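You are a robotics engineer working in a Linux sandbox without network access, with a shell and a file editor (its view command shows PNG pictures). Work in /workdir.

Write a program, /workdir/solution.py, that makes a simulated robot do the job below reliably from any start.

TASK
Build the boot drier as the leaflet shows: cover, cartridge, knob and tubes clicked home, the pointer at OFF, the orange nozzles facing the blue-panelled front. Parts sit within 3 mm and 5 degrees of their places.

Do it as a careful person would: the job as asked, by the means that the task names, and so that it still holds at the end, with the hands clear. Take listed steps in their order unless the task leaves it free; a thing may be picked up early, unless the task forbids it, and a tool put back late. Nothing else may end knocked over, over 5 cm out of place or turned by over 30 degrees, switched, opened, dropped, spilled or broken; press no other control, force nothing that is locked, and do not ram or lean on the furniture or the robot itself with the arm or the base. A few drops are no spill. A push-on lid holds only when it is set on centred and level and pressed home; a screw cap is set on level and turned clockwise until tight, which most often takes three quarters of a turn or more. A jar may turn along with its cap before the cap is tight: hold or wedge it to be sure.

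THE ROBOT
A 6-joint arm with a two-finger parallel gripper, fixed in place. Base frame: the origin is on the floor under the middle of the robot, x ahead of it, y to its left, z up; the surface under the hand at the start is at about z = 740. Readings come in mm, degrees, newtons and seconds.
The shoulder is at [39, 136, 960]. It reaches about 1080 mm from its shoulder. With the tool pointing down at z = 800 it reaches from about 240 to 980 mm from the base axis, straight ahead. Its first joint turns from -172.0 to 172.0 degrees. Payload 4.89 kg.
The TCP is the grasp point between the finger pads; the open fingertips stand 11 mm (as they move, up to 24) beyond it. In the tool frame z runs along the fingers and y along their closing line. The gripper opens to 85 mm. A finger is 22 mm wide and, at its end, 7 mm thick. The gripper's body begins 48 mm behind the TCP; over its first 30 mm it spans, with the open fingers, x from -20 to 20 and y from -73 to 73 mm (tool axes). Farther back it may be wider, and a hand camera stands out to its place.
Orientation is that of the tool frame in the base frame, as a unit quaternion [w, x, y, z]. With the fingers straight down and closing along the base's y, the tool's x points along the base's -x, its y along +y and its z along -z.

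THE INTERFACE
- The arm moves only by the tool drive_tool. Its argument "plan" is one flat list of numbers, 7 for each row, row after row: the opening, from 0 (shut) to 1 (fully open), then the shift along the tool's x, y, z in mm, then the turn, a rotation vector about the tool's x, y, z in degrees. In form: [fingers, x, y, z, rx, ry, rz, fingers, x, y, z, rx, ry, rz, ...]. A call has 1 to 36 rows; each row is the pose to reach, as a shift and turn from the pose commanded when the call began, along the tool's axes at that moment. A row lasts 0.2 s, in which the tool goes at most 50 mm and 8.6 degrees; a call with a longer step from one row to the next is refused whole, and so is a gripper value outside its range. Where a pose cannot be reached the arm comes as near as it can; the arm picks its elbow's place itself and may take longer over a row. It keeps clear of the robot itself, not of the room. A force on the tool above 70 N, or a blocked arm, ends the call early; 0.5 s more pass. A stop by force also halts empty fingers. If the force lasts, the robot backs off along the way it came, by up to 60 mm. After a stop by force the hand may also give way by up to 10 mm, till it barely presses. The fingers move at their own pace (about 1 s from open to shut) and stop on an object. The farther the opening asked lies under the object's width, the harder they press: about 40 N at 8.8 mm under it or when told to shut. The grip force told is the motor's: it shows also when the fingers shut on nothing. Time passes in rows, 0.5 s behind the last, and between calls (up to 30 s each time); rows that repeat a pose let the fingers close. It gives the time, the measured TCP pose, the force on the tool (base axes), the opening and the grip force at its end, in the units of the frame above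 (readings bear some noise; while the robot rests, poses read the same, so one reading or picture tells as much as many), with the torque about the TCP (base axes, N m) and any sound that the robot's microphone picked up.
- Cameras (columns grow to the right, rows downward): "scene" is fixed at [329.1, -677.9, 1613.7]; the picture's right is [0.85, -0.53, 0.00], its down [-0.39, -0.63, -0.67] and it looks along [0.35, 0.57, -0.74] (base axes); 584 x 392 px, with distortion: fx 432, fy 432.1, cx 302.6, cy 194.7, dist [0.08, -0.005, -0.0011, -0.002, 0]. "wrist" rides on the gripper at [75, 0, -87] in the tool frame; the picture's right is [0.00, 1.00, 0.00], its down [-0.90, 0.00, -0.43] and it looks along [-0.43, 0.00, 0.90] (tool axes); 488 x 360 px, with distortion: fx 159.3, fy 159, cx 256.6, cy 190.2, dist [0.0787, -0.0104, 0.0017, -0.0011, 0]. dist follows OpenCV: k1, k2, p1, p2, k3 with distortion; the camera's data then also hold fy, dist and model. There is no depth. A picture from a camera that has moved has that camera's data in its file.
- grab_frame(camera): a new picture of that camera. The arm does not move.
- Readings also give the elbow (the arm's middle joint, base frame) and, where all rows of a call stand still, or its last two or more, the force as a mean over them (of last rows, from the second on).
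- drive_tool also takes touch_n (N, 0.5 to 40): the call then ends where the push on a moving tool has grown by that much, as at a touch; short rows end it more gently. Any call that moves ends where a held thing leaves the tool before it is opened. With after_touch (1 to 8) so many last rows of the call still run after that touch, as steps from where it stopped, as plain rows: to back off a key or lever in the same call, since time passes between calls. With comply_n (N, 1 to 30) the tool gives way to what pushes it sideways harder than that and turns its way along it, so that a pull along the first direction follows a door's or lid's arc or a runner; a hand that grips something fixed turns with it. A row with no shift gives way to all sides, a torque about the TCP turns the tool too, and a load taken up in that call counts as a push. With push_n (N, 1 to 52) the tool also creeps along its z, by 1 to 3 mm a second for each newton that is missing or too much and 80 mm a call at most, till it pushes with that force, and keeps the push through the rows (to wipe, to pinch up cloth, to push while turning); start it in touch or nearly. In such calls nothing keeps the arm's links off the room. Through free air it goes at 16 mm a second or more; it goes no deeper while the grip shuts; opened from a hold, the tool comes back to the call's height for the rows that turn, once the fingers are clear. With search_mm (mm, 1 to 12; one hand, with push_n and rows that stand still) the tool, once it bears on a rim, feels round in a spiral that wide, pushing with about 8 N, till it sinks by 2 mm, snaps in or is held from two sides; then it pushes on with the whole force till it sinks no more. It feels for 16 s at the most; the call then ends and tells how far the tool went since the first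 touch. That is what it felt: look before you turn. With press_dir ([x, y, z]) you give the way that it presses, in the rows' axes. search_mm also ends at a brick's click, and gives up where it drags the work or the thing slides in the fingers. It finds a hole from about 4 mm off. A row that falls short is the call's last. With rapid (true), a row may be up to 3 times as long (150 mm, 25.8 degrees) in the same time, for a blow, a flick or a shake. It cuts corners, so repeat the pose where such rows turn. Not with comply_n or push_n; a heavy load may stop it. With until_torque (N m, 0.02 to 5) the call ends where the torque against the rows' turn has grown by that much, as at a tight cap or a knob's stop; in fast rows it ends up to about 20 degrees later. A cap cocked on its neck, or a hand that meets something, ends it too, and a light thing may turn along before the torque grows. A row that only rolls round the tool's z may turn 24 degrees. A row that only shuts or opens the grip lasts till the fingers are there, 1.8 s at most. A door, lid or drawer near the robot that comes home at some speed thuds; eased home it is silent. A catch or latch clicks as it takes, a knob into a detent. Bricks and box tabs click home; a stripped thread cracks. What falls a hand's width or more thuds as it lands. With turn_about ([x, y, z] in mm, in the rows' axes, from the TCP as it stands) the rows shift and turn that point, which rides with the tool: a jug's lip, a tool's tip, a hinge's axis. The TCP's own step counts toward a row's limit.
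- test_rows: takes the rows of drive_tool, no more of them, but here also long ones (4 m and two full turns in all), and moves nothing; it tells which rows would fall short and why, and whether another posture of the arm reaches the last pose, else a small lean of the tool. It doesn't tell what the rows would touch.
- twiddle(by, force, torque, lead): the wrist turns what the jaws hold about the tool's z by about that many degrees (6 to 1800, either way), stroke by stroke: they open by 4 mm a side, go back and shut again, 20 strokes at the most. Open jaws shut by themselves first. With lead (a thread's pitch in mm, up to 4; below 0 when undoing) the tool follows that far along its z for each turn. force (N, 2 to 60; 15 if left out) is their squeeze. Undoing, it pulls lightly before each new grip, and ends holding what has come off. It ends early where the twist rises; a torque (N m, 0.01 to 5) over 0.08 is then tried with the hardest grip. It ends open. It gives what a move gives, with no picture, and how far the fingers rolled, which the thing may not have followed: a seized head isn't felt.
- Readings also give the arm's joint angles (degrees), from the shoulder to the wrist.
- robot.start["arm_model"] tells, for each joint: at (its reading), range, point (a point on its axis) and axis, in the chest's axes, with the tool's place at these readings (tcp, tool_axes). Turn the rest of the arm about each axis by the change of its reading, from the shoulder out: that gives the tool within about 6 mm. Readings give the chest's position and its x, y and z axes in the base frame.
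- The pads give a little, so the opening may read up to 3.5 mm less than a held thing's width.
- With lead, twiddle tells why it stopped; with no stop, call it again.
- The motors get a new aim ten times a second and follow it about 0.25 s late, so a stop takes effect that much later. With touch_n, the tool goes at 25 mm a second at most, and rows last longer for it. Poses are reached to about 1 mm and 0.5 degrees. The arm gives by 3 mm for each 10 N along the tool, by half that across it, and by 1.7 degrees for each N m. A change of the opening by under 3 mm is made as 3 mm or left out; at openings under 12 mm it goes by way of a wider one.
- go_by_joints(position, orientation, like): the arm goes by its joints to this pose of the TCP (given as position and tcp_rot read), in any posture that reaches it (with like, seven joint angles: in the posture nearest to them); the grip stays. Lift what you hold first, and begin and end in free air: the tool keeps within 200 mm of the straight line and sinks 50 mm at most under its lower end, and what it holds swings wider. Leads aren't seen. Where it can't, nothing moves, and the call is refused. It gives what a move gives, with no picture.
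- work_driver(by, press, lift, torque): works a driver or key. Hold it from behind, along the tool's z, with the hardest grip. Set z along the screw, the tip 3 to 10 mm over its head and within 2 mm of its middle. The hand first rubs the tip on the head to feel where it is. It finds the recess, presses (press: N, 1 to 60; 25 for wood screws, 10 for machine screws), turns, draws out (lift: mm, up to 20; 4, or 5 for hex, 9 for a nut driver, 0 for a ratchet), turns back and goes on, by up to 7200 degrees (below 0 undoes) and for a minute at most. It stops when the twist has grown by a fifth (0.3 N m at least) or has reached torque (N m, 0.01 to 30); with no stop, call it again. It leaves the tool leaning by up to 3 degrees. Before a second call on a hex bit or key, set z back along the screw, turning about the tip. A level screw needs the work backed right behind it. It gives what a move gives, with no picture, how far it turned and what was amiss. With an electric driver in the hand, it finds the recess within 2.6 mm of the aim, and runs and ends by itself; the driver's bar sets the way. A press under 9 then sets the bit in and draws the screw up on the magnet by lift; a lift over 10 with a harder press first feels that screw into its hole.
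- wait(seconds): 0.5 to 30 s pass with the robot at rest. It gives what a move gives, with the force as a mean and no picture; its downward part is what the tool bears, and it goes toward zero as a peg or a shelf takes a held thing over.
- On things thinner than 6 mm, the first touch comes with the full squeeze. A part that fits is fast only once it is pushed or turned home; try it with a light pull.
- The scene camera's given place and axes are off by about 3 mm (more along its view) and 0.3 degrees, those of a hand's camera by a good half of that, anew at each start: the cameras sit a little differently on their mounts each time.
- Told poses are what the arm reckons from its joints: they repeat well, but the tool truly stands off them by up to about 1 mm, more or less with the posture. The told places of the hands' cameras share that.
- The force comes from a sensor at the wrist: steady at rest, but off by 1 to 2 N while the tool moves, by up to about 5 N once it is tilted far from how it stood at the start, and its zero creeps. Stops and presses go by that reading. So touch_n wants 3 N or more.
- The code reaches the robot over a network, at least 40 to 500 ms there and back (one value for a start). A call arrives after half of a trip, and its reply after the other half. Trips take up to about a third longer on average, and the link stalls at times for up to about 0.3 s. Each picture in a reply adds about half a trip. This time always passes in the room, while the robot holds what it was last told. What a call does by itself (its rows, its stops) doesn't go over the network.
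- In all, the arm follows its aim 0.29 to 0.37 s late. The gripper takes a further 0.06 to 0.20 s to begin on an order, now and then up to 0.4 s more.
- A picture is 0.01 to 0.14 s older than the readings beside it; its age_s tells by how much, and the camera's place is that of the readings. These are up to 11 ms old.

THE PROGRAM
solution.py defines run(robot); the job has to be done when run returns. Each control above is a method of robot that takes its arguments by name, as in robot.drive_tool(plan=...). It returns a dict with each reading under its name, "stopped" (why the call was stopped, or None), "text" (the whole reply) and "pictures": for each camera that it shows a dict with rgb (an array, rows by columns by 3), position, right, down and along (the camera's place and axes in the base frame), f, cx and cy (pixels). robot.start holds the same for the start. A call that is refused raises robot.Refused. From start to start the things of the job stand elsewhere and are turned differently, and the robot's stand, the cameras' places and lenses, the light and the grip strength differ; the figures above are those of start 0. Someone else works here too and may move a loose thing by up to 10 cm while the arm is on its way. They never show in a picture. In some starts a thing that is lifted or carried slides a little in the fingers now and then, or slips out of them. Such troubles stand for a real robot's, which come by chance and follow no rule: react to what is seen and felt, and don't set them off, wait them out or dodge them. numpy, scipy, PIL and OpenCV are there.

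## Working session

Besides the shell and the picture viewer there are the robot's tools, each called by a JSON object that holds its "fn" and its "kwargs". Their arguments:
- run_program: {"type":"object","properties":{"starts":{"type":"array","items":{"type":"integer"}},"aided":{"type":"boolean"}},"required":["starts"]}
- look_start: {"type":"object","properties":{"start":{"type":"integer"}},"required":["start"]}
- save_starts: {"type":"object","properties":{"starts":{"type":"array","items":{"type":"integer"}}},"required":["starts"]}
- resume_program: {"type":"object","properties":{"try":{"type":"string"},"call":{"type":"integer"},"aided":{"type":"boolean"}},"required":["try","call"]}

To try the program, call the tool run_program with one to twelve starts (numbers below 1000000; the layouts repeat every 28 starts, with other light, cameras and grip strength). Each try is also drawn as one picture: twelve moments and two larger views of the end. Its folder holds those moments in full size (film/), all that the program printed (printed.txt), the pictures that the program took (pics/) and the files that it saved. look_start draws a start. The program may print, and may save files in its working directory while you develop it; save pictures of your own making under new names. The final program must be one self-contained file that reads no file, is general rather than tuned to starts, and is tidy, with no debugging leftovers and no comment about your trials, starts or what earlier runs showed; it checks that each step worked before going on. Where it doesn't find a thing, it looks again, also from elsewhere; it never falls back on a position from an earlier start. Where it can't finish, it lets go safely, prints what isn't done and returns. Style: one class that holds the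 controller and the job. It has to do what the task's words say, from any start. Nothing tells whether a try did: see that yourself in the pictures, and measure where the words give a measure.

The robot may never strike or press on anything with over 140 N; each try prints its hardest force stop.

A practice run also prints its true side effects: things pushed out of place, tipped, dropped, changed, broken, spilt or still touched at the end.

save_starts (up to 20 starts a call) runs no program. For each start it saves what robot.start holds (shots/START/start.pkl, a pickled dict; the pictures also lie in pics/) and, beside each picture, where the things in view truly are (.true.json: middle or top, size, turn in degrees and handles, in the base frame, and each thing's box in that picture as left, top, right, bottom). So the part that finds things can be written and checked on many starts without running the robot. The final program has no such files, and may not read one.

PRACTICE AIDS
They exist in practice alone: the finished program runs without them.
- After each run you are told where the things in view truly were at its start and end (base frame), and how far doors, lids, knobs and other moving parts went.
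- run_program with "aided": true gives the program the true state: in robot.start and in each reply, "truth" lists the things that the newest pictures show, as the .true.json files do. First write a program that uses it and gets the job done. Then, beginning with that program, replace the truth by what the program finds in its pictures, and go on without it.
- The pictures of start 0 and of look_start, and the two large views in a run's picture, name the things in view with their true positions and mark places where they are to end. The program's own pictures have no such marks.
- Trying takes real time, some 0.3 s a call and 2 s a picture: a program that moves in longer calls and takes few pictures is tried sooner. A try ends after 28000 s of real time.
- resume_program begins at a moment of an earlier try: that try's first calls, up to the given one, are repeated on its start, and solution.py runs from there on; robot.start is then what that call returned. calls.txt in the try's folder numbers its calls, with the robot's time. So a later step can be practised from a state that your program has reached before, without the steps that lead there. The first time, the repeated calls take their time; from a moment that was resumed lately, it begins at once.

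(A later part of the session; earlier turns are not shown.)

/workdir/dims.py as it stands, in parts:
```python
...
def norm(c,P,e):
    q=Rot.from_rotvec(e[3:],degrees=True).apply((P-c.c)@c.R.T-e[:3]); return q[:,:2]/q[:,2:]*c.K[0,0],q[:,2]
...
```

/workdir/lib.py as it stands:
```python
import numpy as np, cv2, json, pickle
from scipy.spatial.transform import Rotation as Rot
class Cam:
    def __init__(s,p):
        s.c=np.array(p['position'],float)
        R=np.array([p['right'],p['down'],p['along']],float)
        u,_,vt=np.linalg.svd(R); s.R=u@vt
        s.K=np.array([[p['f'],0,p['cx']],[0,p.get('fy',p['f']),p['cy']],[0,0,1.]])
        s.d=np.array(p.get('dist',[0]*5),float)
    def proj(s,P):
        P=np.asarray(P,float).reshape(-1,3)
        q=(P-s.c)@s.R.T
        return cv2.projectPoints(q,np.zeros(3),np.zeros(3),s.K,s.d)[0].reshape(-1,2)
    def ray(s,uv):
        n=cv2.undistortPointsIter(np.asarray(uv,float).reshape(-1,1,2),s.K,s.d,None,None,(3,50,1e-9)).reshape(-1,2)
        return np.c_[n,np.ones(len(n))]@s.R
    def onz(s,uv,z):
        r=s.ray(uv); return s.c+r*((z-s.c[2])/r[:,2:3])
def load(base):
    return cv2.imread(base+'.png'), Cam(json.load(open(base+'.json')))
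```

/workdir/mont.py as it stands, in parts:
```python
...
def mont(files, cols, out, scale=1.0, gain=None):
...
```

View /workdir/tmp/m.png

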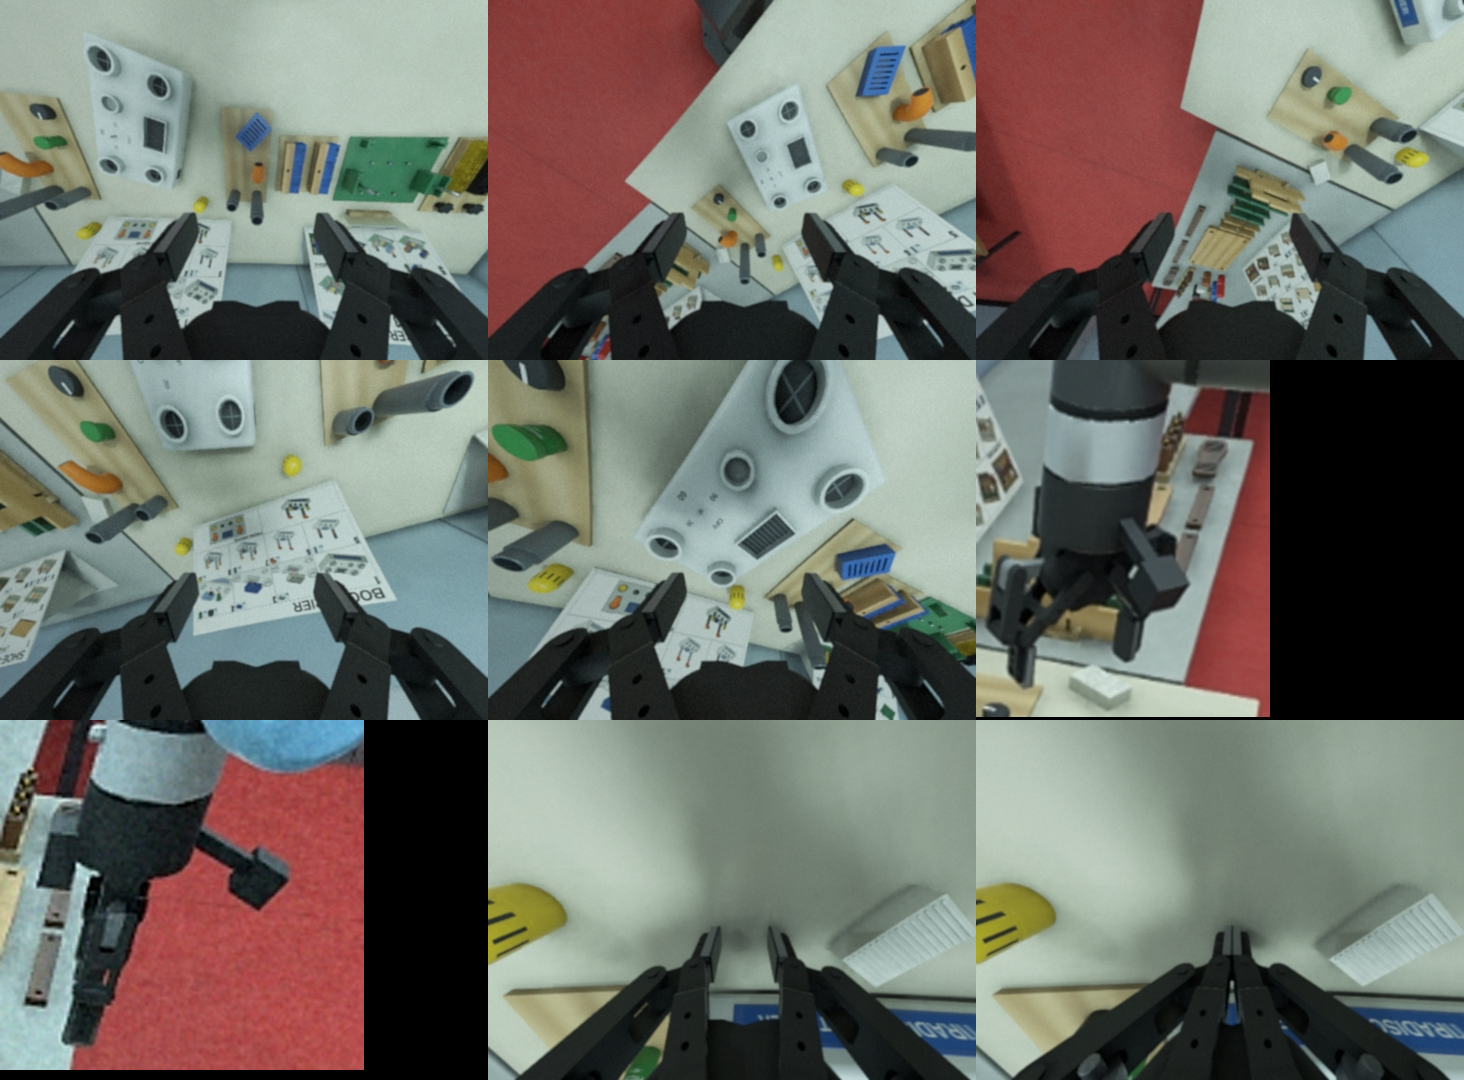

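```bash
cd /workdir && mkdir -p src
cat > dev.py <<'E'
import glob, json, pickle, numpy as np, cv2
def truth(n):
    T={}
    for c in ['scene','wrist']:
        for t in json.load(open(f'/workdir/shots/{n%28}/pics/000_{c}.true.json'))['things']:
            T[(t['name'],tuple(t['centre']))]=t
    return list(T.values())
NAMES={'blower unit':'unit','orange boot nozzle':'nozzle','yellow glove cap':'cap','air filter':'filter','long tube':'long tube','short tube':'short tube','blue filter cover':'cover','green scent cartridge':'cartridge','timer knob':'knob'}
def pic(f):
    d=json.load(open(f[:-4]+'.json')); d['rgb']=cv2.imread(f)[...,::-1].copy(); return d
def pics(run,cam='wrist'):
    return [pic(f) for f in sorted(glob.glob(f'/workdir/runs/{run}/pics/*_{cam}.png'))]
E
cat > t3.py <<'E'
from dev import *
from lib import Cam
rng=np.random.default_rng(0)
for n in (0,3,12,14,20,22,23,26):
    P=pics(f'010_start{n}')[1:9]
    A=np.vstack([p['rgb'][:200].reshape(-1,3) for p in P]).astype(float)+2
    sat=(A.max(1)-A.min(1))/A.max(1); g=A.mean(1)
    W=np.median(A[(sat<0.25)&(g>np.percentile(g,50))],0)
    print(n,W,end=' ')
    S={}
    for t in truth(n):
        k=NAMES.get(t['name'])
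        if not k: continue
        c=np.array(t['centre'])
        if k=='unit': c=c+[0,0,23]
        if k=='filter': c=c+[0,0,11]
        for p in P:
            u=Cam(p).proj(c+rng.normal(0,4,(30,3))*[1,1,0]).round().astype(int)
            if u.min()>0 and u[:,0].max()<487 and u[:,1].max()<205:
                S.setdefault(k,[]).append(p['rgb'][u[:,1],u[:,0]]+2.)
                if k=='filter':
                    u=Cam(p).proj(np.c_[c[0]+55*np.cos(np.arange(30)),c[1]+55*np.sin(np.arange(30)),np.full(30,740)]).round().astype(int).clip(0,[487,359]); S.setdefault('ring',[]).append(p['rgb'][u[:,1],u[:,0]]+2.)
    for k in ('nozzle','cap','cover','cartridge','knob','long tube','unit','filter','ring'):
        if k in S:
            v=np.log(np.median(np.vstack(S[k]),0)/W); print(k[:4],f'{v[0]-v[1]:.2f},{v[2]-v[1]:.2f},{v[1]:.2f}',end=' | ')
    print()
E
python3 t3.py
```

```text
0 [152. 168. 156.] nozz 0.55,-0.84,-0.60 | cap 0.12,-1.02,-0.09 | cove -0.28,0.53,-0.88 | cart -0.64,-0.40,-0.44 | knob -0.08,0.13,-1.10 | long -0.07,0.10,-0.95 | unit -0.02,0.07,0.05 | filt -0.01,0.04,0.02 | ring 0.06,-0.16,-0.24 | 
3 [130. 145. 136.] nozz 0.57,-0.84,-0.71 | cap 0.11,-1.04,-0.05 | cove -0.37,0.52,-0.79 | cart -0.64,-0.41,-0.44 | knob -0.09,0.13,-1.17 | long -0.06,0.10,-0.90 | unit -0.02,0.07,0.07 | filt 0.01,0.05,0.01 | ring 0.00,-0.02,-0.04 | 
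12 [144. 160. 151.] nozz 0.57,-0.79,-0.67 | cap 0.09,-1.04,-0.08 | cove -0.34,0.48,-0.69 | cart -0.62,-0.38,-0.40 | knob -0.10,0.14,-1.18 | long -0.06,0.10,-0.92 | unit -0.02,0.08,0.02 | filt -0.00,0.05,0.02 | ring -0.04,-0.00,-0.19 | 
14 [182. 200. 188.] nozz 0.51,-0.78,-0.60 | cap 0.10,-1.03,-0.05 | cove -0.27,0.41,-0.70 | cart -0.62,-0.44,-0.58 | knob -0.09,0.11,-0.95 | long -0.09,0.06,-0.88 | unit -0.02,0.06,0.04 | filt -0.02,0.03,-0.06 | ring 0.05,-0.05,-0.36 | 
20 [152. 164. 150.] nozz 0.55,-0.83,-0.62 | cap 0.11,-1.08,-0.17 | cove -0.32,0.45,-0.77 | cart -0.67,-0.48,-0.49 | knob -0.05,0.13,-1.13 | long -0.07,0.09,-0.91 | unit -0.03,0.07,0.05 | filt -0.04,0.06,-0.28 | ring -0.01,-0.01,-0.07 | 
22 [195. 208. 194.] nozz 0.45,-0.81,-0.47 | cap 0.09,-0.93,-0.03 | cove -0.32,0.46,-0.67 | cart -0.66,-0.42,-0.33 | knob -0.08,0.11,-0.96 | long -0.07,0.08,-0.80 | unit -0.03,0.06,0.06 | filt -0.01,0.03,0.08 | ring -0.01,-0.01,-0.01 | 
23 [162. 172. 160.] nozz 0.51,-0.83,-0.58 | cap 0.09,-0.99,-0.02 | cove -0.30,0.42,-0.72 | cart -0.65,-0.47,-0.54 | knob -0.08,0.10,-0.94 | long -0.08,0.07,-0.85 | unit -0.03,0.06,0.03 | filt -0.01,0.03,0.07 | ring 0.01,-0.03,-0.07 | 
26 [147. 166. 156.] nozz 0.55,-0.88,-0.56 | cap 0.12,-1.06,-0.08 | cove -0.37,0.44,-0.75 | cart -0.61,-0.51,-0.69 | knob -0.08,0.10,-0.95 | long -0.06,0.08,-0.91 | unit -0.02,0.07,0.04 | filt -0.01,0.04,0.05 | ring 0.06,-0.06,-0.14 | 
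```

```bash
cd /workdir
cat > src/1_shapes.py <<'E'
"""Builds the boot drier: filter, cover, cartridge, knob, long tubes, nozzles, short tubes, caps.

Everything is found in the hand camera's pictures by fitting the parts' known shapes to them.
Lengths are in mm, angles in degrees, poses are 4 x 4 matrices in the robot's base frame.
"""
from types import SimpleNamespace as Record

import cv2
import numpy as np
from scipy import ndimage
from scipy.spatial import cKDTree
from scipy.spatial.transform import Rotation

X, Y, Z = np.eye(3)


# ---------------------------------------------------------------- poses and solids

def shift(*offset):
    pose = np.eye(4)
    pose[:3, 3] = np.hstack(offset)
    return pose


def turn(vector):
    pose = np.eye(4)
    pose[:3, :3] = cv2.Rodrigues(np.radians(np.asarray(vector, float)))[0]
    return pose


def inverse(pose):
    return np.linalg.inv(pose)


def carry(pose, points):
    return np.asarray(points) @ pose[:3, :3].T + pose[:3, 3]


def rotation_of(pose):
    return Rotation.from_matrix(pose[..., :3, :3]).as_rotvec(degrees=True)


def angle_between(a, b):
    return np.degrees(np.arccos(np.clip(np.dot(a, b) / np.linalg.norm(a) / np.linalg.norm(b), -1, 1)))


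def heading(vector):
    return np.degrees(np.arctan2(vector[1], vector[0]))


def wrap(angle):
    return (angle + 180) % 360 - 180


def ring(radius, z, x=0.0, y=0.0):
    a = np.arange(40) * np.pi / 20
    return np.c_[x + radius * np.cos(a), y + radius * np.sin(a), np.full(len(a), z)]


def oblong(length, width, z, x=0.0, y=0.0):
    return np.array([[x + i * length / 2, y + j * width / 2, z] for i in (-1, 1) for j in (-1, 1)])


def drum(radius, z0, z1, x=0.0, y=0.0):
    return Record(pose=shift(x, y, (z0 + z1) / 2), half=np.array([radius, (z1 - z0) / 2]))


def block(length, width, z0, z1, x=0.0, y=0.0):
    return Record(pose=shift(x, y, (z0 + z1) / 2), half=np.array([length, width, z1 - z0]) / 2)


def placed(solids, pose):
    return [Record(pose=pose @ s.pose, half=s.half) for s in solids]


def distance_to(solids, points):
    """Signed distance from each point to the nearest of the solids."""
    points = np.asarray(points, float)
    flat = points.reshape(-1, 3)
    nearest = np.full(len(flat), 1e3)
    for solid in solids:
        q = (flat - solid.pose[:3, 3]) @ solid.pose[:3, :3]
        if len(solid.half) == 2:
            q = np.c_[np.hypot(q[:, 0], q[:, 1]), q[:, 2]]
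        q = (np.abs(q) - solid.half).T
        nearest = np.minimum(nearest, np.sqrt((np.maximum(q, 0) ** 2).sum(0)) + np.minimum(q.max(0), 0))
    return nearest.reshape(points.shape[:-1])


# ---------------------------------------------------------------- the hand

OPEN = 85.0
FLANGE = 142.0


def fingertip(opening):
    """How far the fingertips stand beyond the TCP."""
    return 57.15 * np.sqrt(1 - ((opening / 2 - 5) / 57.15) ** 2) - 31.9


def hand_outline(opening):
    """Convex pieces that cover what the hand's camera sees of the hand."""
    y, z = opening / 2, fingertip(opening)
    pad = [(y, z), (y + 8, z), (y, z - 40), (y + 15, z - 40), (y + 14, z - 18)]
    follower = [(y, z - 37), (y + 15, z - 36), (y + 27, z - 42), (y + 40, z - 75), (y, z - 55)]
    link = [(y - 1, z - 46), (y + 14, z - 42), (y + 42, z - 72), (y + 42, -95), (5, -95), (5, -80)]
    pieces = [np.array([(x, side * b, c) for b, c in profile for x in (-half, half)], float)
              for profile, half in ((pad, 11.5), (follower, 14), (link, 20)) for side in (-1, 1)]
    return pieces + [np.vstack([oblong(40, 60, -66), ring(39, -84), ring(39, -95)])]


def hand_balls(opening):
    """Balls (x, y, z, radius) that fill the hand and wrist; the finger pads come first."""
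    y, z = opening / 2, fingertip(opening)
    balls = [(x, side * (y + 3.5), z - depth, 3.5)
             for depth in (3.5, 12, 22, 32) for x in (-8, 0, 8) for side in (-1, 1)]
    for side in (-1, 1):
        for x in (-7, 7):
            balls += [(x, side * (y + 7.5), z - 22, 6), (x, side * (y + 9), z - 34, 7),
                      (x, side * (y + 20), z - 49, 10), (x, side * (y + 26), z - 66, 10)]
        for x in (-12, 12):
            balls += [(x, side * (12.7 + k * (y - 5)), -81 + k * (z + 32), 8) for k in (0.3, 0.65, 1)]
        balls += [(0, side * (y / 2 + 32), -76, 21), (0, side * 24, -86, 24)]
    balls += [(0, 0, depth, 40) for depth in (-108, -135, -165, -200)]
    balls += [(0, 0, -245, 52), (0, 0, -280, 48), (-44, 0, -95, 17), (-44, 0, -120, 17),
              (55, 0, -122, 14), (82, -12, -102, 22), (82, 12, -102, 22)]
    return np.array(balls, float)


PAD_BALLS = 24


# ---------------------------------------------------------------- the kit

def outline(pieces, colour):
    """The edge of a thing of this colour that is made of these convex pieces."""
    return Record(hulls=[np.vstack(p) for p in pieces], window=False, colour=colour, sign=0, facing=None)


def mark(hulls, sign, facing=Z):
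    """The edge of a dark (sign 1) or bright (sign -1) patch, seen through all of the hulls."""
    return Record(hulls=hulls, window=True, colour=None, sign=sign, facing=facing)


def grips(centres, width, reaches, spins=(0,), flat=np.eye(4), worth=0.0):
    """Grips that close along y through the centres and come from any side round that line."""
    leans = [0, 10, 20, 30, 38, 45, 52, 60, 75, 90, 105, 120, 135, 150, 165]
    return [Record(pose=shift(centre) @ flat @ turn(Z * spin) @ turn(Y * (180 + lean))
                   @ shift(0, 0, reach - fingertip(width)),
                   width=width, cost=worth + 1.5 * i + 0.5 * (reaches[0] - reach))
            for i, centre in enumerate(centres) for reach in reaches for spin in spins
            for lean in leans + [180] + [-a for a in leans[1:]]]


def shape(name, colour, pieces, solids, holds, rests, spins, marks=(), clicks=False, press_width=0.0):
    points = np.vstack([np.vstack(p) for p in pieces])
    low, high = points.min(0), points.max(0)
    grid = np.mgrid[[slice(a - 15, b + 15, 3) for a, b in zip(low, high)]].reshape(3, -1).T
    grid = np.random.default_rng(0).permutation(grid)
    depth = distance_to(solids, grid)
    core = grid[(depth < -3) & (depth > -9)][:70]
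    usable = [g for g in holds if distance_to(solids, carry(g.pose, hand_balls(g.width)[PAD_BALLS:, :3])).min() > 4
              and distance_to(solids, carry(g.pose, hand_balls(g.width + 16)[:PAD_BALLS, :3])).min() > 6]
    return Record(name=name, colour=colour, points=points, solids=solids, height=high[2], core=core,
                  middle=(low + high) / 2, shell=grid[(depth > 7) & (depth < 14)][:110], grips=usable,
                  features=[outline(pieces, colour), *marks], rests=[turn(r) for r in rests],
                  symmetries=np.array([turn(Z * a) for a in np.arange(spins) * 360 / spins]),
                  clicks=clicks, press_width=press_width)


ROUND_RESTS = ([0, 0, 0], [0, 90, 0], [0, 180, 0])
BOX_RESTS = ([0, 0, 0], [0, 180, 0], [0, 90, 0], [90, 0, 0])
ALL_ROUND = range(0, 360, 15)


def tube_shape(name, length):
    neck = length - 18
    return shape(name, "dark", [[ring(19, 0), ring(19, neck)], [ring(16, neck), ring(16, length)]],
                 [drum(19, 0, neck), drum(16, neck, length)],
                 grips([Z * (neck - 11), Z * (length / 2 - 10), Z * 12], 38, (11,)), ROUND_RESTS, 24,
                 [mark([ring(13.1, length)], 1)], clicks=True, press_width=22.0)


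def nozzle_shape():
    stations = [(20.5, 0, 0, 0), (20.3, 0, 31, 7), (20.3, -7.2, 45, 30), (18.3, -20.4, 56.2, 58),
                (12.9, -51.7, 68.0, 74)]
    rings = [carry(shift(0, y, z) @ turn(X * a), ring(r, 0)) for r, y, z, a in stations]
    solids = []
    for (r0, y0, z0, _), (r1, y1, z1, _) in zip(stations, stations[1:]):
        pose = shift(0, y0, z0) @ turn(X * np.degrees(np.arctan2(y0 - y1, z1 - z0)))
        solids += placed([drum((r0 + r1) / 2, -4 * (z0 > 0), np.hypot(y1 - y0, z1 - z0))], pose)
    holds = (grips([Z * 32, Z * 20], 41, (10,), (90, 270))
             + grips([Z * 9], 41, (9,), (0, 180), worth=4.0))
    return shape("nozzle", "orange", list(zip(rings, rings[1:])), solids, holds,
                 ([0, 0, 0], [0, 90, 0], [0, -90, 0], [52, 0, 0]), 1)


def box_grips(length, width, height, level, reaches):
    ends = [[0, 0, level], [0, 0, height / 2]] + [[s * (length / 2 - 14), 0, height / 2] for s in (-1, 1)]
    holds = grips(ends, width, reaches, (0, 180))
    holds += grips([[0, s * (width / 2 - 14), height / 2] for s in (-1, 1)], height, reaches[:1], (0, 180),
                   turn(X * 90), worth=4.0)
    if length < OPEN - 10:
        holds += grips(ends[:2], length, reaches, (90, 270), worth=3.0)
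    return holds


FILTER = shape("filter", "white", [[oblong(72, 44, 0), oblong(72, 44, 22)]], [block(72, 44, 0, 22)],
               box_grips(72, 44, 22, 18.5, (11, 3.5)), BOX_RESTS, 2, [mark([oblong(72, 44, 22)], 0)])
COVER = shape("cover", "blue", [[oblong(86, 58, 0), oblong(86, 58, 28)]], [block(86, 58, 0, 28)],
              box_grips(86, 58, 28, 18, (10,)), BOX_RESTS, 2, clicks=True)
CARTRIDGE = shape("cartridge", "green", [[ring(14, 0), ring(14, 34)], [ring(15.8, 34), ring(15.8, 46)]],
                  [drum(14, 0, 34), drum(16, 34, 46)],
                  grips([Z * 40], 32, (16, 8)) + grips([Z * 14], 28, (10, 6), worth=5.0),
                  ([0, 0, 0], [0, 87, 0], [0, 180, 0]), 24, clicks=True)
KNOB = shape("knob", "dark", [[ring(18, 0), ring(18, 20)]], [drum(18, 0, 20)],
             grips([Z * 12], 36, (7, 2), ALL_ROUND), ROUND_RESTS, 1,
             [mark([oblong(3.6, 13, 20.3, 0, 11.2)], -1)], clicks=True)
CAP = shape("cap", "yellow", [[ring(20.4, 0), ring(20.4, 39.6), ring(18.2, 47), ring(13.5, 53), ring(9, 55)]],
            [drum(20.5, 0, 44), drum(15, 44, 55)], grips([Z * 29, Z * 12], 41, (11,)), ROUND_RESTS, 24)
LONG_TUBE = tube_shape("long tube", 148)
SHORT_TUBE = tube_shape("short tube", 88)
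NOZZLE = nozzle_shape()

# The blower unit's frame: the origin lies on the table under its middle, y points to its back.
DECK = 66.0
BOARD = 8.0
TRAY, SCENT_SOCKET, SHAFT = (0, 45), (-36, -45), (36, -45)
REAR_SOCKETS = ((-105, 52), (105, 52))
FRONT_SOCKETS = ((-112, -50), (112, -50))
UNIT_SOLIDS = ([block(300, 186, 0, DECK), block(80, 52, DECK, 80, *TRAY), drum(18.5, DECK, 80, *SCENT_SOCKET),
                drum(3, DECK, 79, *SHAFT)] + [drum(24.5, DECK, 86, *s) for s in REAR_SOCKETS + FRONT_SOCKETS])
OPENINGS = {s: mark([ring(19.1, DECK, *s), ring(19.3, 84.7, *s)], 1) for s in REAR_SOCKETS + FRONT_SOCKETS}
OPENINGS[TRAY] = mark([oblong(72.8, 44.8, DECK, *TRAY), oblong(73, 45, 78.7, *TRAY)], 1)
OPENINGS[SCENT_SOCKET] = mark([ring(14.2, 78.8, *SCENT_SOCKET)], 1)

# The leaflet's steps: the part, where it goes, the height of its foot there, and how deep it is plugged in.
STEPS = ([(FILTER, TRAY, DECK, 14), (COVER, TRAY, DECK, 22), (CARTRIDGE, SCENT_SOCKET, DECK, 14),
          (KNOB, SHAFT, DECK, 14)]
         + [(LONG_TUBE, s, DECK, 20) for s in REAR_SOCKETS] + [(NOZZLE, s, DECK + 130, 18) for s in REAR_SOCKETS]
         + [(SHORT_TUBE, s, DECK, 20) for s in FRONT_SOCKETS] + [(CAP, s, DECK + 70, 18) for s in FRONT_SOCKETS])

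E
cat > src/2_vision.py <<'E'

# ---------------------------------------------------------------- pictures

# Hues as (log red/green, log blue/green), with the table's top as neutral.
HUES = {"orange": (0.54, -0.83), "yellow": (0.10, -1.03), "blue": (-0.32, 0.47), "green": (-0.64, -0.43)}


def ramp(value, low, high):
    return np.clip((value - low) / (high - low), 0, 1)


def neutral_colour(pictures):
    """The colour of the table's top: the commonest bright and pale one."""
    pixels = np.vstack([p["rgb"][:len(p["rgb"]) // 2].reshape(-1, 3) for p in pictures]) + 2.0
    pale = pixels[np.ptp(pixels, axis=1) < 0.25 * pixels.max(1)]
    pale = pale[pale[:, 1] >= np.percentile(pale[:, 1], 40)]
    warmth = pale[:, 1] / pale[:, 2]
    return np.median(pale[warmth >= np.percentile(warmth, 35)], axis=0)


def make_view(picture, white, mount=np.eye(4), tool=None, opening=OPEN):
    """A picture without distortion, with its camera's pose and a mask of what the hand leaves free."""
    u, _, vt = np.linalg.svd(np.array([picture["right"], picture["down"], picture["along"]], float).T)
    told = shift(picture["position"])
    told[:3, :3] = u @ vt
    given = np.array([[picture["f"], 0, picture["cx"]], [0, picture.get("fy", picture["f"]), picture["cy"]],
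                      [0, 0, 1]], float)
    rows, columns = picture["rgb"].shape[:2]
    size = (int(columns * 1.15), int(rows * 1.15))
    lens = np.array([[1.25 * picture["f"], 0, 1.15 * picture["cx"]], [0, 1.25 * picture["f"], 1.15 * picture["cy"]],
                     [0, 0, 1]], float)
    mx, my = cv2.initUndistortRectifyMap(given, np.array(picture.get("dist", np.zeros(5)), float), None, lens,
                                         size, cv2.CV_32FC1)
    rgb = cv2.remap(picture["rgb"].astype(np.float32), mx, my, cv2.INTER_CUBIC, borderMode=cv2.BORDER_REPLICATE)
    free = ((mx > 1) & (my > 1) & (mx < columns - 2) & (my < rows - 2)).astype(np.uint8)
    view = Record(raw=np.maximum(rgb, 0) + 2, white=white, told=told, pose=told @ mount, lens=lens, maps={})
    if tool is not None:
        for piece in hand_outline(opening):
            corners = project(view, carry(tool, piece), 6.0)
            cv2.fillConvexPoly(free, cv2.convexHull(np.round(corners).astype(np.int32)), 0)
    view.free = cv2.erode(free, np.ones((5, 5), np.uint8)).astype(np.float32)
    return view


def project(view, points, nearest=1.0):
    q = (np.asarray(points) - view.pose[:3, 3]) @ view.pose[:3, :3]
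    return q[..., :2] / np.maximum(q[..., 2:], nearest) * view.lens[0, 0] + view.lens[:2, 2]


def sample(image, pixels):
    pixels = np.asarray(pixels, np.float32)
    table = pixels[None] if pixels.ndim == 2 else pixels
    values = cv2.remap(image, table[..., 0], table[..., 1], cv2.INTER_LINEAR)
    return values[0] if pixels.ndim == 2 else values


def picture_map(view, name):
    """The balanced picture ("rgb"), or how much each pixel looks like a named colour, from 0 to 1."""
    if name not in view.maps:
        if name == "rgb":
            value = view.raw / view.white
        else:
            r, g, b = cv2.split(np.log(cv2.GaussianBlur(picture_map(view, "rgb"), (0, 0), 0.8)))
            red, blue = r - g, b - g
            if name in HUES:
                hue = np.array(HUES[name]) / np.dot(HUES[name], HUES[name])
                along, across = red * hue[0] + blue * hue[1], red * hue[1] - blue * hue[0]
                least = 0.55 if name == "orange" else 0.35
                value = ramp(along, least, least + 0.2) * ramp(np.abs(across) / np.maximum(along, 0.1), 0.38, 0.22)
            elif name == "dark":
                value = ramp(g, -0.4, -0.65) * ramp(np.hypot(red + 0.07, blue - 0.1), 0.33, 0.2)
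            elif name == "wood":
                value = ramp(red - blue, 0.2, 0.35) * ramp(red, 0.05, 0.12) * ramp(blue, -0.1, -0.18)
            elif name == "pale":
                value = ramp(g, -0.65, -0.4) * ramp(np.hypot(red, blue - 0.03), 0.22, 0.12)
            else:
                tint = cv2.GaussianBlur(blue, (0, 0), 1.2)
                value = ramp(6 * np.minimum(tint, 0.05) + np.minimum(g, 0.08), 0.05, 0.2)
                value = value * ramp(np.hypot(red, blue - 0.05), 0.2, 0.12)
        view.maps[name] = value.astype(np.float32)
    return view.maps[name]


def level_to_picture(view, corner, step, z):
    """The homography from a grid on a level plane to a view's pixels."""
    grid = np.array([[step, 0, corner[0]], [0, step, corner[1]], [0, 0, z], [0, 0, 1]])
    return view.lens @ inverse(view.pose)[:3] @ grid


def votes(views, colour, corner, step, cells, z):
    """For each cell of a level grid, the share of the views that show this colour there."""
    total, count = np.zeros((2, cells, cells), np.float32)
    flags = cv2.INTER_LINEAR | cv2.WARP_INVERSE_MAP
    index = np.arange(cells, dtype=np.float32)
    for view in views:
        h = level_to_picture(view, corner, step, z)
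        ahead = h[2, 0] * index + h[2, 1] * index[:, None] + h[2, 2] > 20
        free = cv2.warpPerspective(view.free, h, (cells, cells), flags=flags) * ahead
        total += free * cv2.warpPerspective(picture_map(view, colour), h, (cells, cells), flags=flags)
        count += free
    return total / np.maximum(count, min(2, len(views)) * 0.75)


def search(views, template, poses, centre, radius, step, count):
    """Slides a template of (colour, points, weight) over the table in each pose; gives its best places."""
    margin = int(max(np.linalg.norm(points, axis=1).max() for _, points, _ in template) / step) + 2
    span = 2 * int(radius / step) + 1
    corner = np.asarray(centre[:2]) - (span // 2 + margin) * step
    planes = {}
    best, which = np.full((span, span), -9, np.float32), np.zeros((span, span), int)
    for k, pose in enumerate(poses):
        score = np.zeros((span, span), np.float32)
        for colour, points, weight in template:
            points = carry(pose, points)
            for (i, j), z in zip(np.round(points[:, :2] / step).astype(int) + margin, 6 * np.round(points[:, 2] / 6)):
                if (colour, z) not in planes:
                    planes[colour, z] = votes(views, colour, corner, step, span + 2 * margin, z)
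                score += weight / len(points) * planes[colour, z][j:j + span, i:i + span]
        which[score > best] = k
        best = np.maximum(best, score)
    found = []
    for _ in range(count):
        j, i = np.unravel_index(best.argmax(), best.shape)
        found.append((best[j, i], shift(corner + (np.array([i, j]) + margin) * step, 0) @ poses[which[j, i]]))
        cv2.circle(best, (int(i), int(j)), int(28 / step), -9, -1)
    return found


# ---------------------------------------------------------------- fitting shapes to pictures

def contour(view, feature, pose):
    """Points along a feature's edge (in its own frame) and the edge's outward normals in the picture."""
    eye = carry(inverse(pose), view.pose[:3, 3])
    nothing = np.zeros((0, 3)), np.zeros((0, 2))
    if feature.facing is not None and angle_between(eye - feature.hulls[0].mean(0), feature.facing) > 72:
        return nothing
    polygons = []
    for hull in feature.hulls:
        world = carry(pose, hull)
        if ((world - view.pose[:3, 3]) @ view.pose[:3, 2]).min() < 20:
            return nothing
        pixels = project(view, world)
        order = cv2.convexHull(pixels.astype(np.float32), returnPoints=False)[:, 0]
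        sides = np.roll(pixels[order], -1, 0) - pixels[order]
        lengths = np.linalg.norm(sides, axis=1) + 1e-9
        polygons.append((hull[order], pixels[order], sides, lengths, sides[:, ::-1] * [1, -1] / lengths[:, None]))
    points, normals = [], []
    for k, (corners, pixels, sides, lengths, outward) in enumerate(polygons):
        ends = np.r_[0, np.cumsum(lengths)]
        along = np.arange(0.5, ends[-1], max(2.5, ends[-1] / 120))
        i = np.searchsorted(ends, along, "right") - 1
        part = ((along - ends[i]) / lengths[i])[:, None]
        here = pixels[i] + part * sides[i]
        keep = np.ones(len(i), bool)
        for m, (_, others, _, _, beyond) in enumerate(polygons):
            if m != k:
                outside = (here @ beyond.T - (others * beyond).sum(1)).max(1)
                keep &= outside < -0.7 if feature.window else outside > 0.05
        points.append((corners[i] + part * (np.roll(corners, -1, 0)[i] - corners[i]))[keep])
        normals.append(outward[i][keep])
    return np.vstack(points), np.vstack(normals)


def hidden(view, points, solids):
    """Which points lie behind the solids, seen from the view."""
    rays = view.pose[:3, 3] - points
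    rays /= np.linalg.norm(rays, axis=1)[:, None]
    middle = points.mean(0) + np.arange(0, 260, 20)[:, None] * rays.mean(0)
    spread = np.linalg.norm(points - points.mean(0), axis=1).max() + 15
    near = [s for s in solids if distance_to([s], middle).min() < spread]
    return distance_to(near, points[:, None] + rays[:, None] * np.arange(8, 260, 12)[:, None]).min(1) < 0.5


def find_edges(view, feature, pose, reach, blockers):
    """Looks across a feature's expected edge, up to reach pixels each way, for the edge in the picture."""
    points, normals = contour(view, feature, pose)
    if len(points):
        pixels = project(view, carry(pose, points))
        keep = np.minimum(sample(view.free, pixels + normals), sample(view.free, pixels - normals)) > 0.99
        if keep.any():
            keep &= ~hidden(view, carry(pose, points), blockers)
        points, normals, pixels = points[keep], normals[keep], pixels[keep]
    if len(points) < 4:
        return None
    offsets = np.arange(-reach - 2.5, reach + 2.6, 0.5)
    lines = pixels[:, None] + normals[:, None] * offsets[:, None]
    sideways = (normals[:, ::-1] * [1, -1])[:, None]
    colours = sum(sample(picture_map(view, "rgb"), lines + k * sideways) for k in (-1.2, 0, 1.2)) / 3
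    slope = (colours[:, 6:-2] - colours[:, 2:-6]) / 2
    strength = slope.mean(2) * feature.sign if feature.sign else np.sqrt((slope ** 2).mean(2))
    merit = strength * np.exp(-0.5 * (offsets[4:-4] / (reach + 0.5)) ** 2) * (sample(view.free, lines)[:, 4:-4] > 0.99)
    inside = outside = np.ones(len(points))
    if feature.colour:
        like = sample(picture_map(view, feature.colour), lines)
        inside, outside = like[:, len(offsets) // 2 - 5], 1 - like[:, len(offsets) // 2 + 5]
        if feature.colour != "white":
            merit = merit * (0.1 + like[:, :-8]) * (1.25 - like[:, 8:])
    peaks = (strength[:, 1:-1] >= strength[:, :-2]) & (strength[:, 1:-1] > strength[:, 2:])
    rows, k = np.arange(len(points)), (merit[:, 1:-1] * peaks).argmax(1) + 1
    before, top, after = strength[rows, k - 1], strength[rows, k], strength[rows, k + 1]
    offset = offsets[4:-4][k] + 0.25 * np.clip((before - after) / np.minimum(before - 2 * top + after, -1e-9), -1, 1)
    weight = ramp(top, 0.008, 0.03) * peaks[rows, k - 1] * (merit[rows, k] > 0)
    return Record(view=view, points=points, normals=normals, offset=offset, weight=weight, inside=inside,
                  outside=outside, found=pixels + normals * offset[:, None])


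def fit(views, features, pose, pivot, slack, axes=np.eye(4), reaches=(6, 4, 3, 2, 1.5), blockers=(), mount=None):
    """Moves a pose until its features lie on the pictures' edges.

    slack tells how freely it may shift along and turn about the given axes. With mount, the camera's
    pose on the hand is fitted as well. The score runs from 0 (nothing fits) to 1.
    """
    about = shift(carry(pose, pivot) - axes[:3, 3]) @ axes
    local = inverse(about) @ pose
    slack = np.r_[slack, [2.0] * 3 + [0.25] * 3 if mount is not None else []]
    x = np.zeros(len(slack))

    def state(values):
        if mount is not None:
            for view in views:
                view.pose = view.told @ shift(values[6:9]) @ turn(values[9:])
        return about @ shift(values[:3]) @ turn(values[3:6]) @ local

    def misses(values):
        now = state(values)
        return np.hstack([((project(e.view, carry(now, e.points)) - e.found) * e.normals).sum(1) for e in edges])

    for reach in (*reaches, None):
        now = state(x)
        edges = [find_edges(v, f, now, reach or 2.0, blockers) for v in views for f in features]
        edges = [e for e in edges if e]
        if not edges:
            return Record(pose=pose, score=0.0, support=0.0, count=0, mount=mount)
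        weight = np.hstack([e.weight for e in edges])
        if reach is None:
            break
        miss = misses(x)
        slopes = np.array([(misses(x + d) - miss) / 0.01 for d in 0.01 * np.eye(len(x))]).T
        change = np.zeros(len(x))
        for _ in range(4):
            w = 0.3 * weight / (1 + ((miss + slopes @ change) / (0.3 * reach)) ** 2) / (0.15 + 0.2 * reach) ** 2
            change = -np.linalg.solve(slopes.T @ (slopes * w[:, None]) + np.diag(slack ** -2.0),
                                      slopes.T @ (w * miss) + x / slack ** 2)
        x = x + change
    offset, inside, outside = (np.hstack([getattr(e, name) for e in edges]) for name in ("offset", "inside", "outside"))
    support = np.mean(weight * np.exp(-0.5 * (offset / 0.8) ** 2))
    return Record(pose=now, support=support, count=len(weight),
                  score=support * np.sqrt(inside.mean() * outside.mean()) * ramp(len(weight), 5, 25),
                  mount=shift(x[6:9]) @ turn(x[9:]) if mount is not None else None)


def resting(kind, rest, yaw, floor):
    """The pose of a part that rests on a floor with its middle over the origin."""
    pose = turn(Z * yaw) @ rest @ shift(-kind.middle)
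    return shift(0, 0, floor - carry(pose, kind.points)[:, 2].min()) @ pose


def rest_yaws(kind, rest):
    upright = abs(rest[2, 2]) > 0.99
    if upright and (len(kind.symmetries) > 2 or kind is KNOB):
        return [0]
    return range(0, 180 if len(kind.symmetries) == 2 else 360, 12)


def find_parts(views, kind, rests, floor, centre, radius, blockers, count):
    """Fitted poses of things that look like this kind of part, the best first."""
    template = [(kind.colour, kind.core - kind.middle, 1.0), (kind.colour, kind.shell - kind.middle, -0.7)]
    found = []
    for rest in rests:
        poses = [resting(kind, rest, yaw, floor + BOARD / 2) @ shift(kind.middle) for yaw in rest_yaws(kind, rest)]
        for score, pose in search(views, template, poses, centre, radius, 4.0, count):
            pose = pose @ shift(-kind.middle)
            if score > 0.15 and np.median(distance_to(blockers, carry(pose, kind.core))) > 0:
                features = kind.features[:1] if kind is KNOB else kind.features
                found.append(fit(views, features, pose, kind.middle, (9, 9, 2, 1.5, 1.5, 15), blockers=blockers))
                found[-1].votes = score
    return sorted(found, key=lambda f: -f.score)


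def unit_template(mounted):
    """What the unit looks like with these (kind, pose in its frame) on it."""
    deck = np.array([(x, y, DECK) for x in (-140, -70, 0, 70, 140) for y in (-84, 0, 84) if (x, y) != (0, 84)])
    template = [("pale", deck, 1.5)]
    for kind, pose in mounted:
        if kind is not FILTER:
            template.append((kind.colour, carry(pose, kind.core[:10]), 0.4))
    taken = [tuple(pose[:2, 3]) for _, pose in mounted]
    for place in (TRAY, *REAR_SOCKETS, *FRONT_SOCKETS):
        if place not in taken:
            spots = oblong(44, 12, 72, *place) if place == TRAY else oblong(9, 9, 74, *place)
            template.append(("dark", spots, 0.4))
    return template


def unit_features(mounted):
    """The unit's open sockets and the topmost parts on it, as features in its frame."""
    topmost = {tuple(pose[:2, 3]): (kind, pose) for kind, pose in mounted}
    features = [feature for place, feature in OPENINGS.items() if place not in topmost]
    for kind, pose in topmost.values():
        if kind in (LONG_TUBE, SHORT_TUBE, COVER, CAP):
            features += [Record(**{**vars(f), "hulls": [carry(pose, h) for h in f.hulls]}) for f in kind.features]
    return features


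def find_unit(views, mounted, table, centre, radius):
    poses = [shift(0, 0, table) @ turn(Z * yaw) for yaw in range(0, 360, 5)]
    fits = [fit(views, unit_features(mounted), pose, Z * DECK, (9, 9, 0.01, 0.01, 0.01, 5), reaches=(8, 6, 4, 3, 2))
            for _, pose in search(views, unit_template(mounted), poses, centre, radius, 5.0, 3)]
    return max(fits, key=lambda f: f.score)

E
cat > build.sh <<'E'
#!/bin/bash
cd /workdir && cat src/[0-9]_*.py > ${1:-solution.py}
E
chmod +x build.sh && ./build.sh sol.py && cat >> dev.py <<'E'
def tool_of(p):
    import sol
    CAM=np.eye(4); CAM[:3,:3]=np.array([[0,1,0],[-0.9024,0,-0.4309],[-0.4309,0,0.9024]]).T; CAM[:3,3]=75,0,-87
    return sol.make_view(p,np.ones(3)).told@np.linalg.inv(CAM)
def views_of(P,white=None,opening=85,mount=np.eye(4)):
    import sol
    white=sol.neutral_colour(P) if white is None else white
    return [sol.make_view(p,white,mount,tool_of(p),opening) for p in P]
def show(v,items=(),k=1,mask=True):
    import sol
    I=np.clip(sol.picture_map(v,'rgb')[...,::-1]*190,0,255).astype(np.uint8)
    if mask: I[...,2]=np.where(v.free>0,I[...,2],np.minimum(I[...,2].astype(int)+60,255))
    I=cv2.resize(I,None,fx=k,fy=k,interpolation=cv2.INTER_CUBIC)
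    for feats,pose in items:
        for f in feats:
            pts,_=sol.contour(v,f,pose)
            for u in (sol.project(v,sol.carry(pose,pts))+.5)*k-.5: cv2.circle(I,tuple(np.round(u).clip(-1e4,1e4).astype(int)),0 if k<3 else 1,(255,0,255),-1)
    return I
E
cat > t4.py <<'E'
import time; t=time.time()
from sol import *; from dev import *; from mont import mont
print(time.time()-t,[(k.name,len(k.grips)) for k in (FILTER,COVER,CARTRIDGE,KNOB,CAP,LONG_TUBE,SHORT_TUBE,NOZZLE)])
P=pics('006_start18')[1:]
out=[show(views_of([P[i]],opening=w)[0]) for i,w in ((0,85),(2,38.4),(3,0))]
V=views_of(pics('010_start14')[1:9])
g=lambda a:cv2.cvtColor((a*255).astype(np.uint8),cv2.COLOR_GRAY2BGR)
out+=[g(picture_map(V[3],c)) for c in ('white','dark','orange')]
mont(out,3,'tmp/m.png')
E
python3 t4.py
```

```text
0.7851865291595459 [('filter', 828), ('cover', 348), ('cartridge', 120), ('knob', 1440), ('cap', 60), ('long tube', 76), ('short tube', 86), ('nozzle', 162)]
```

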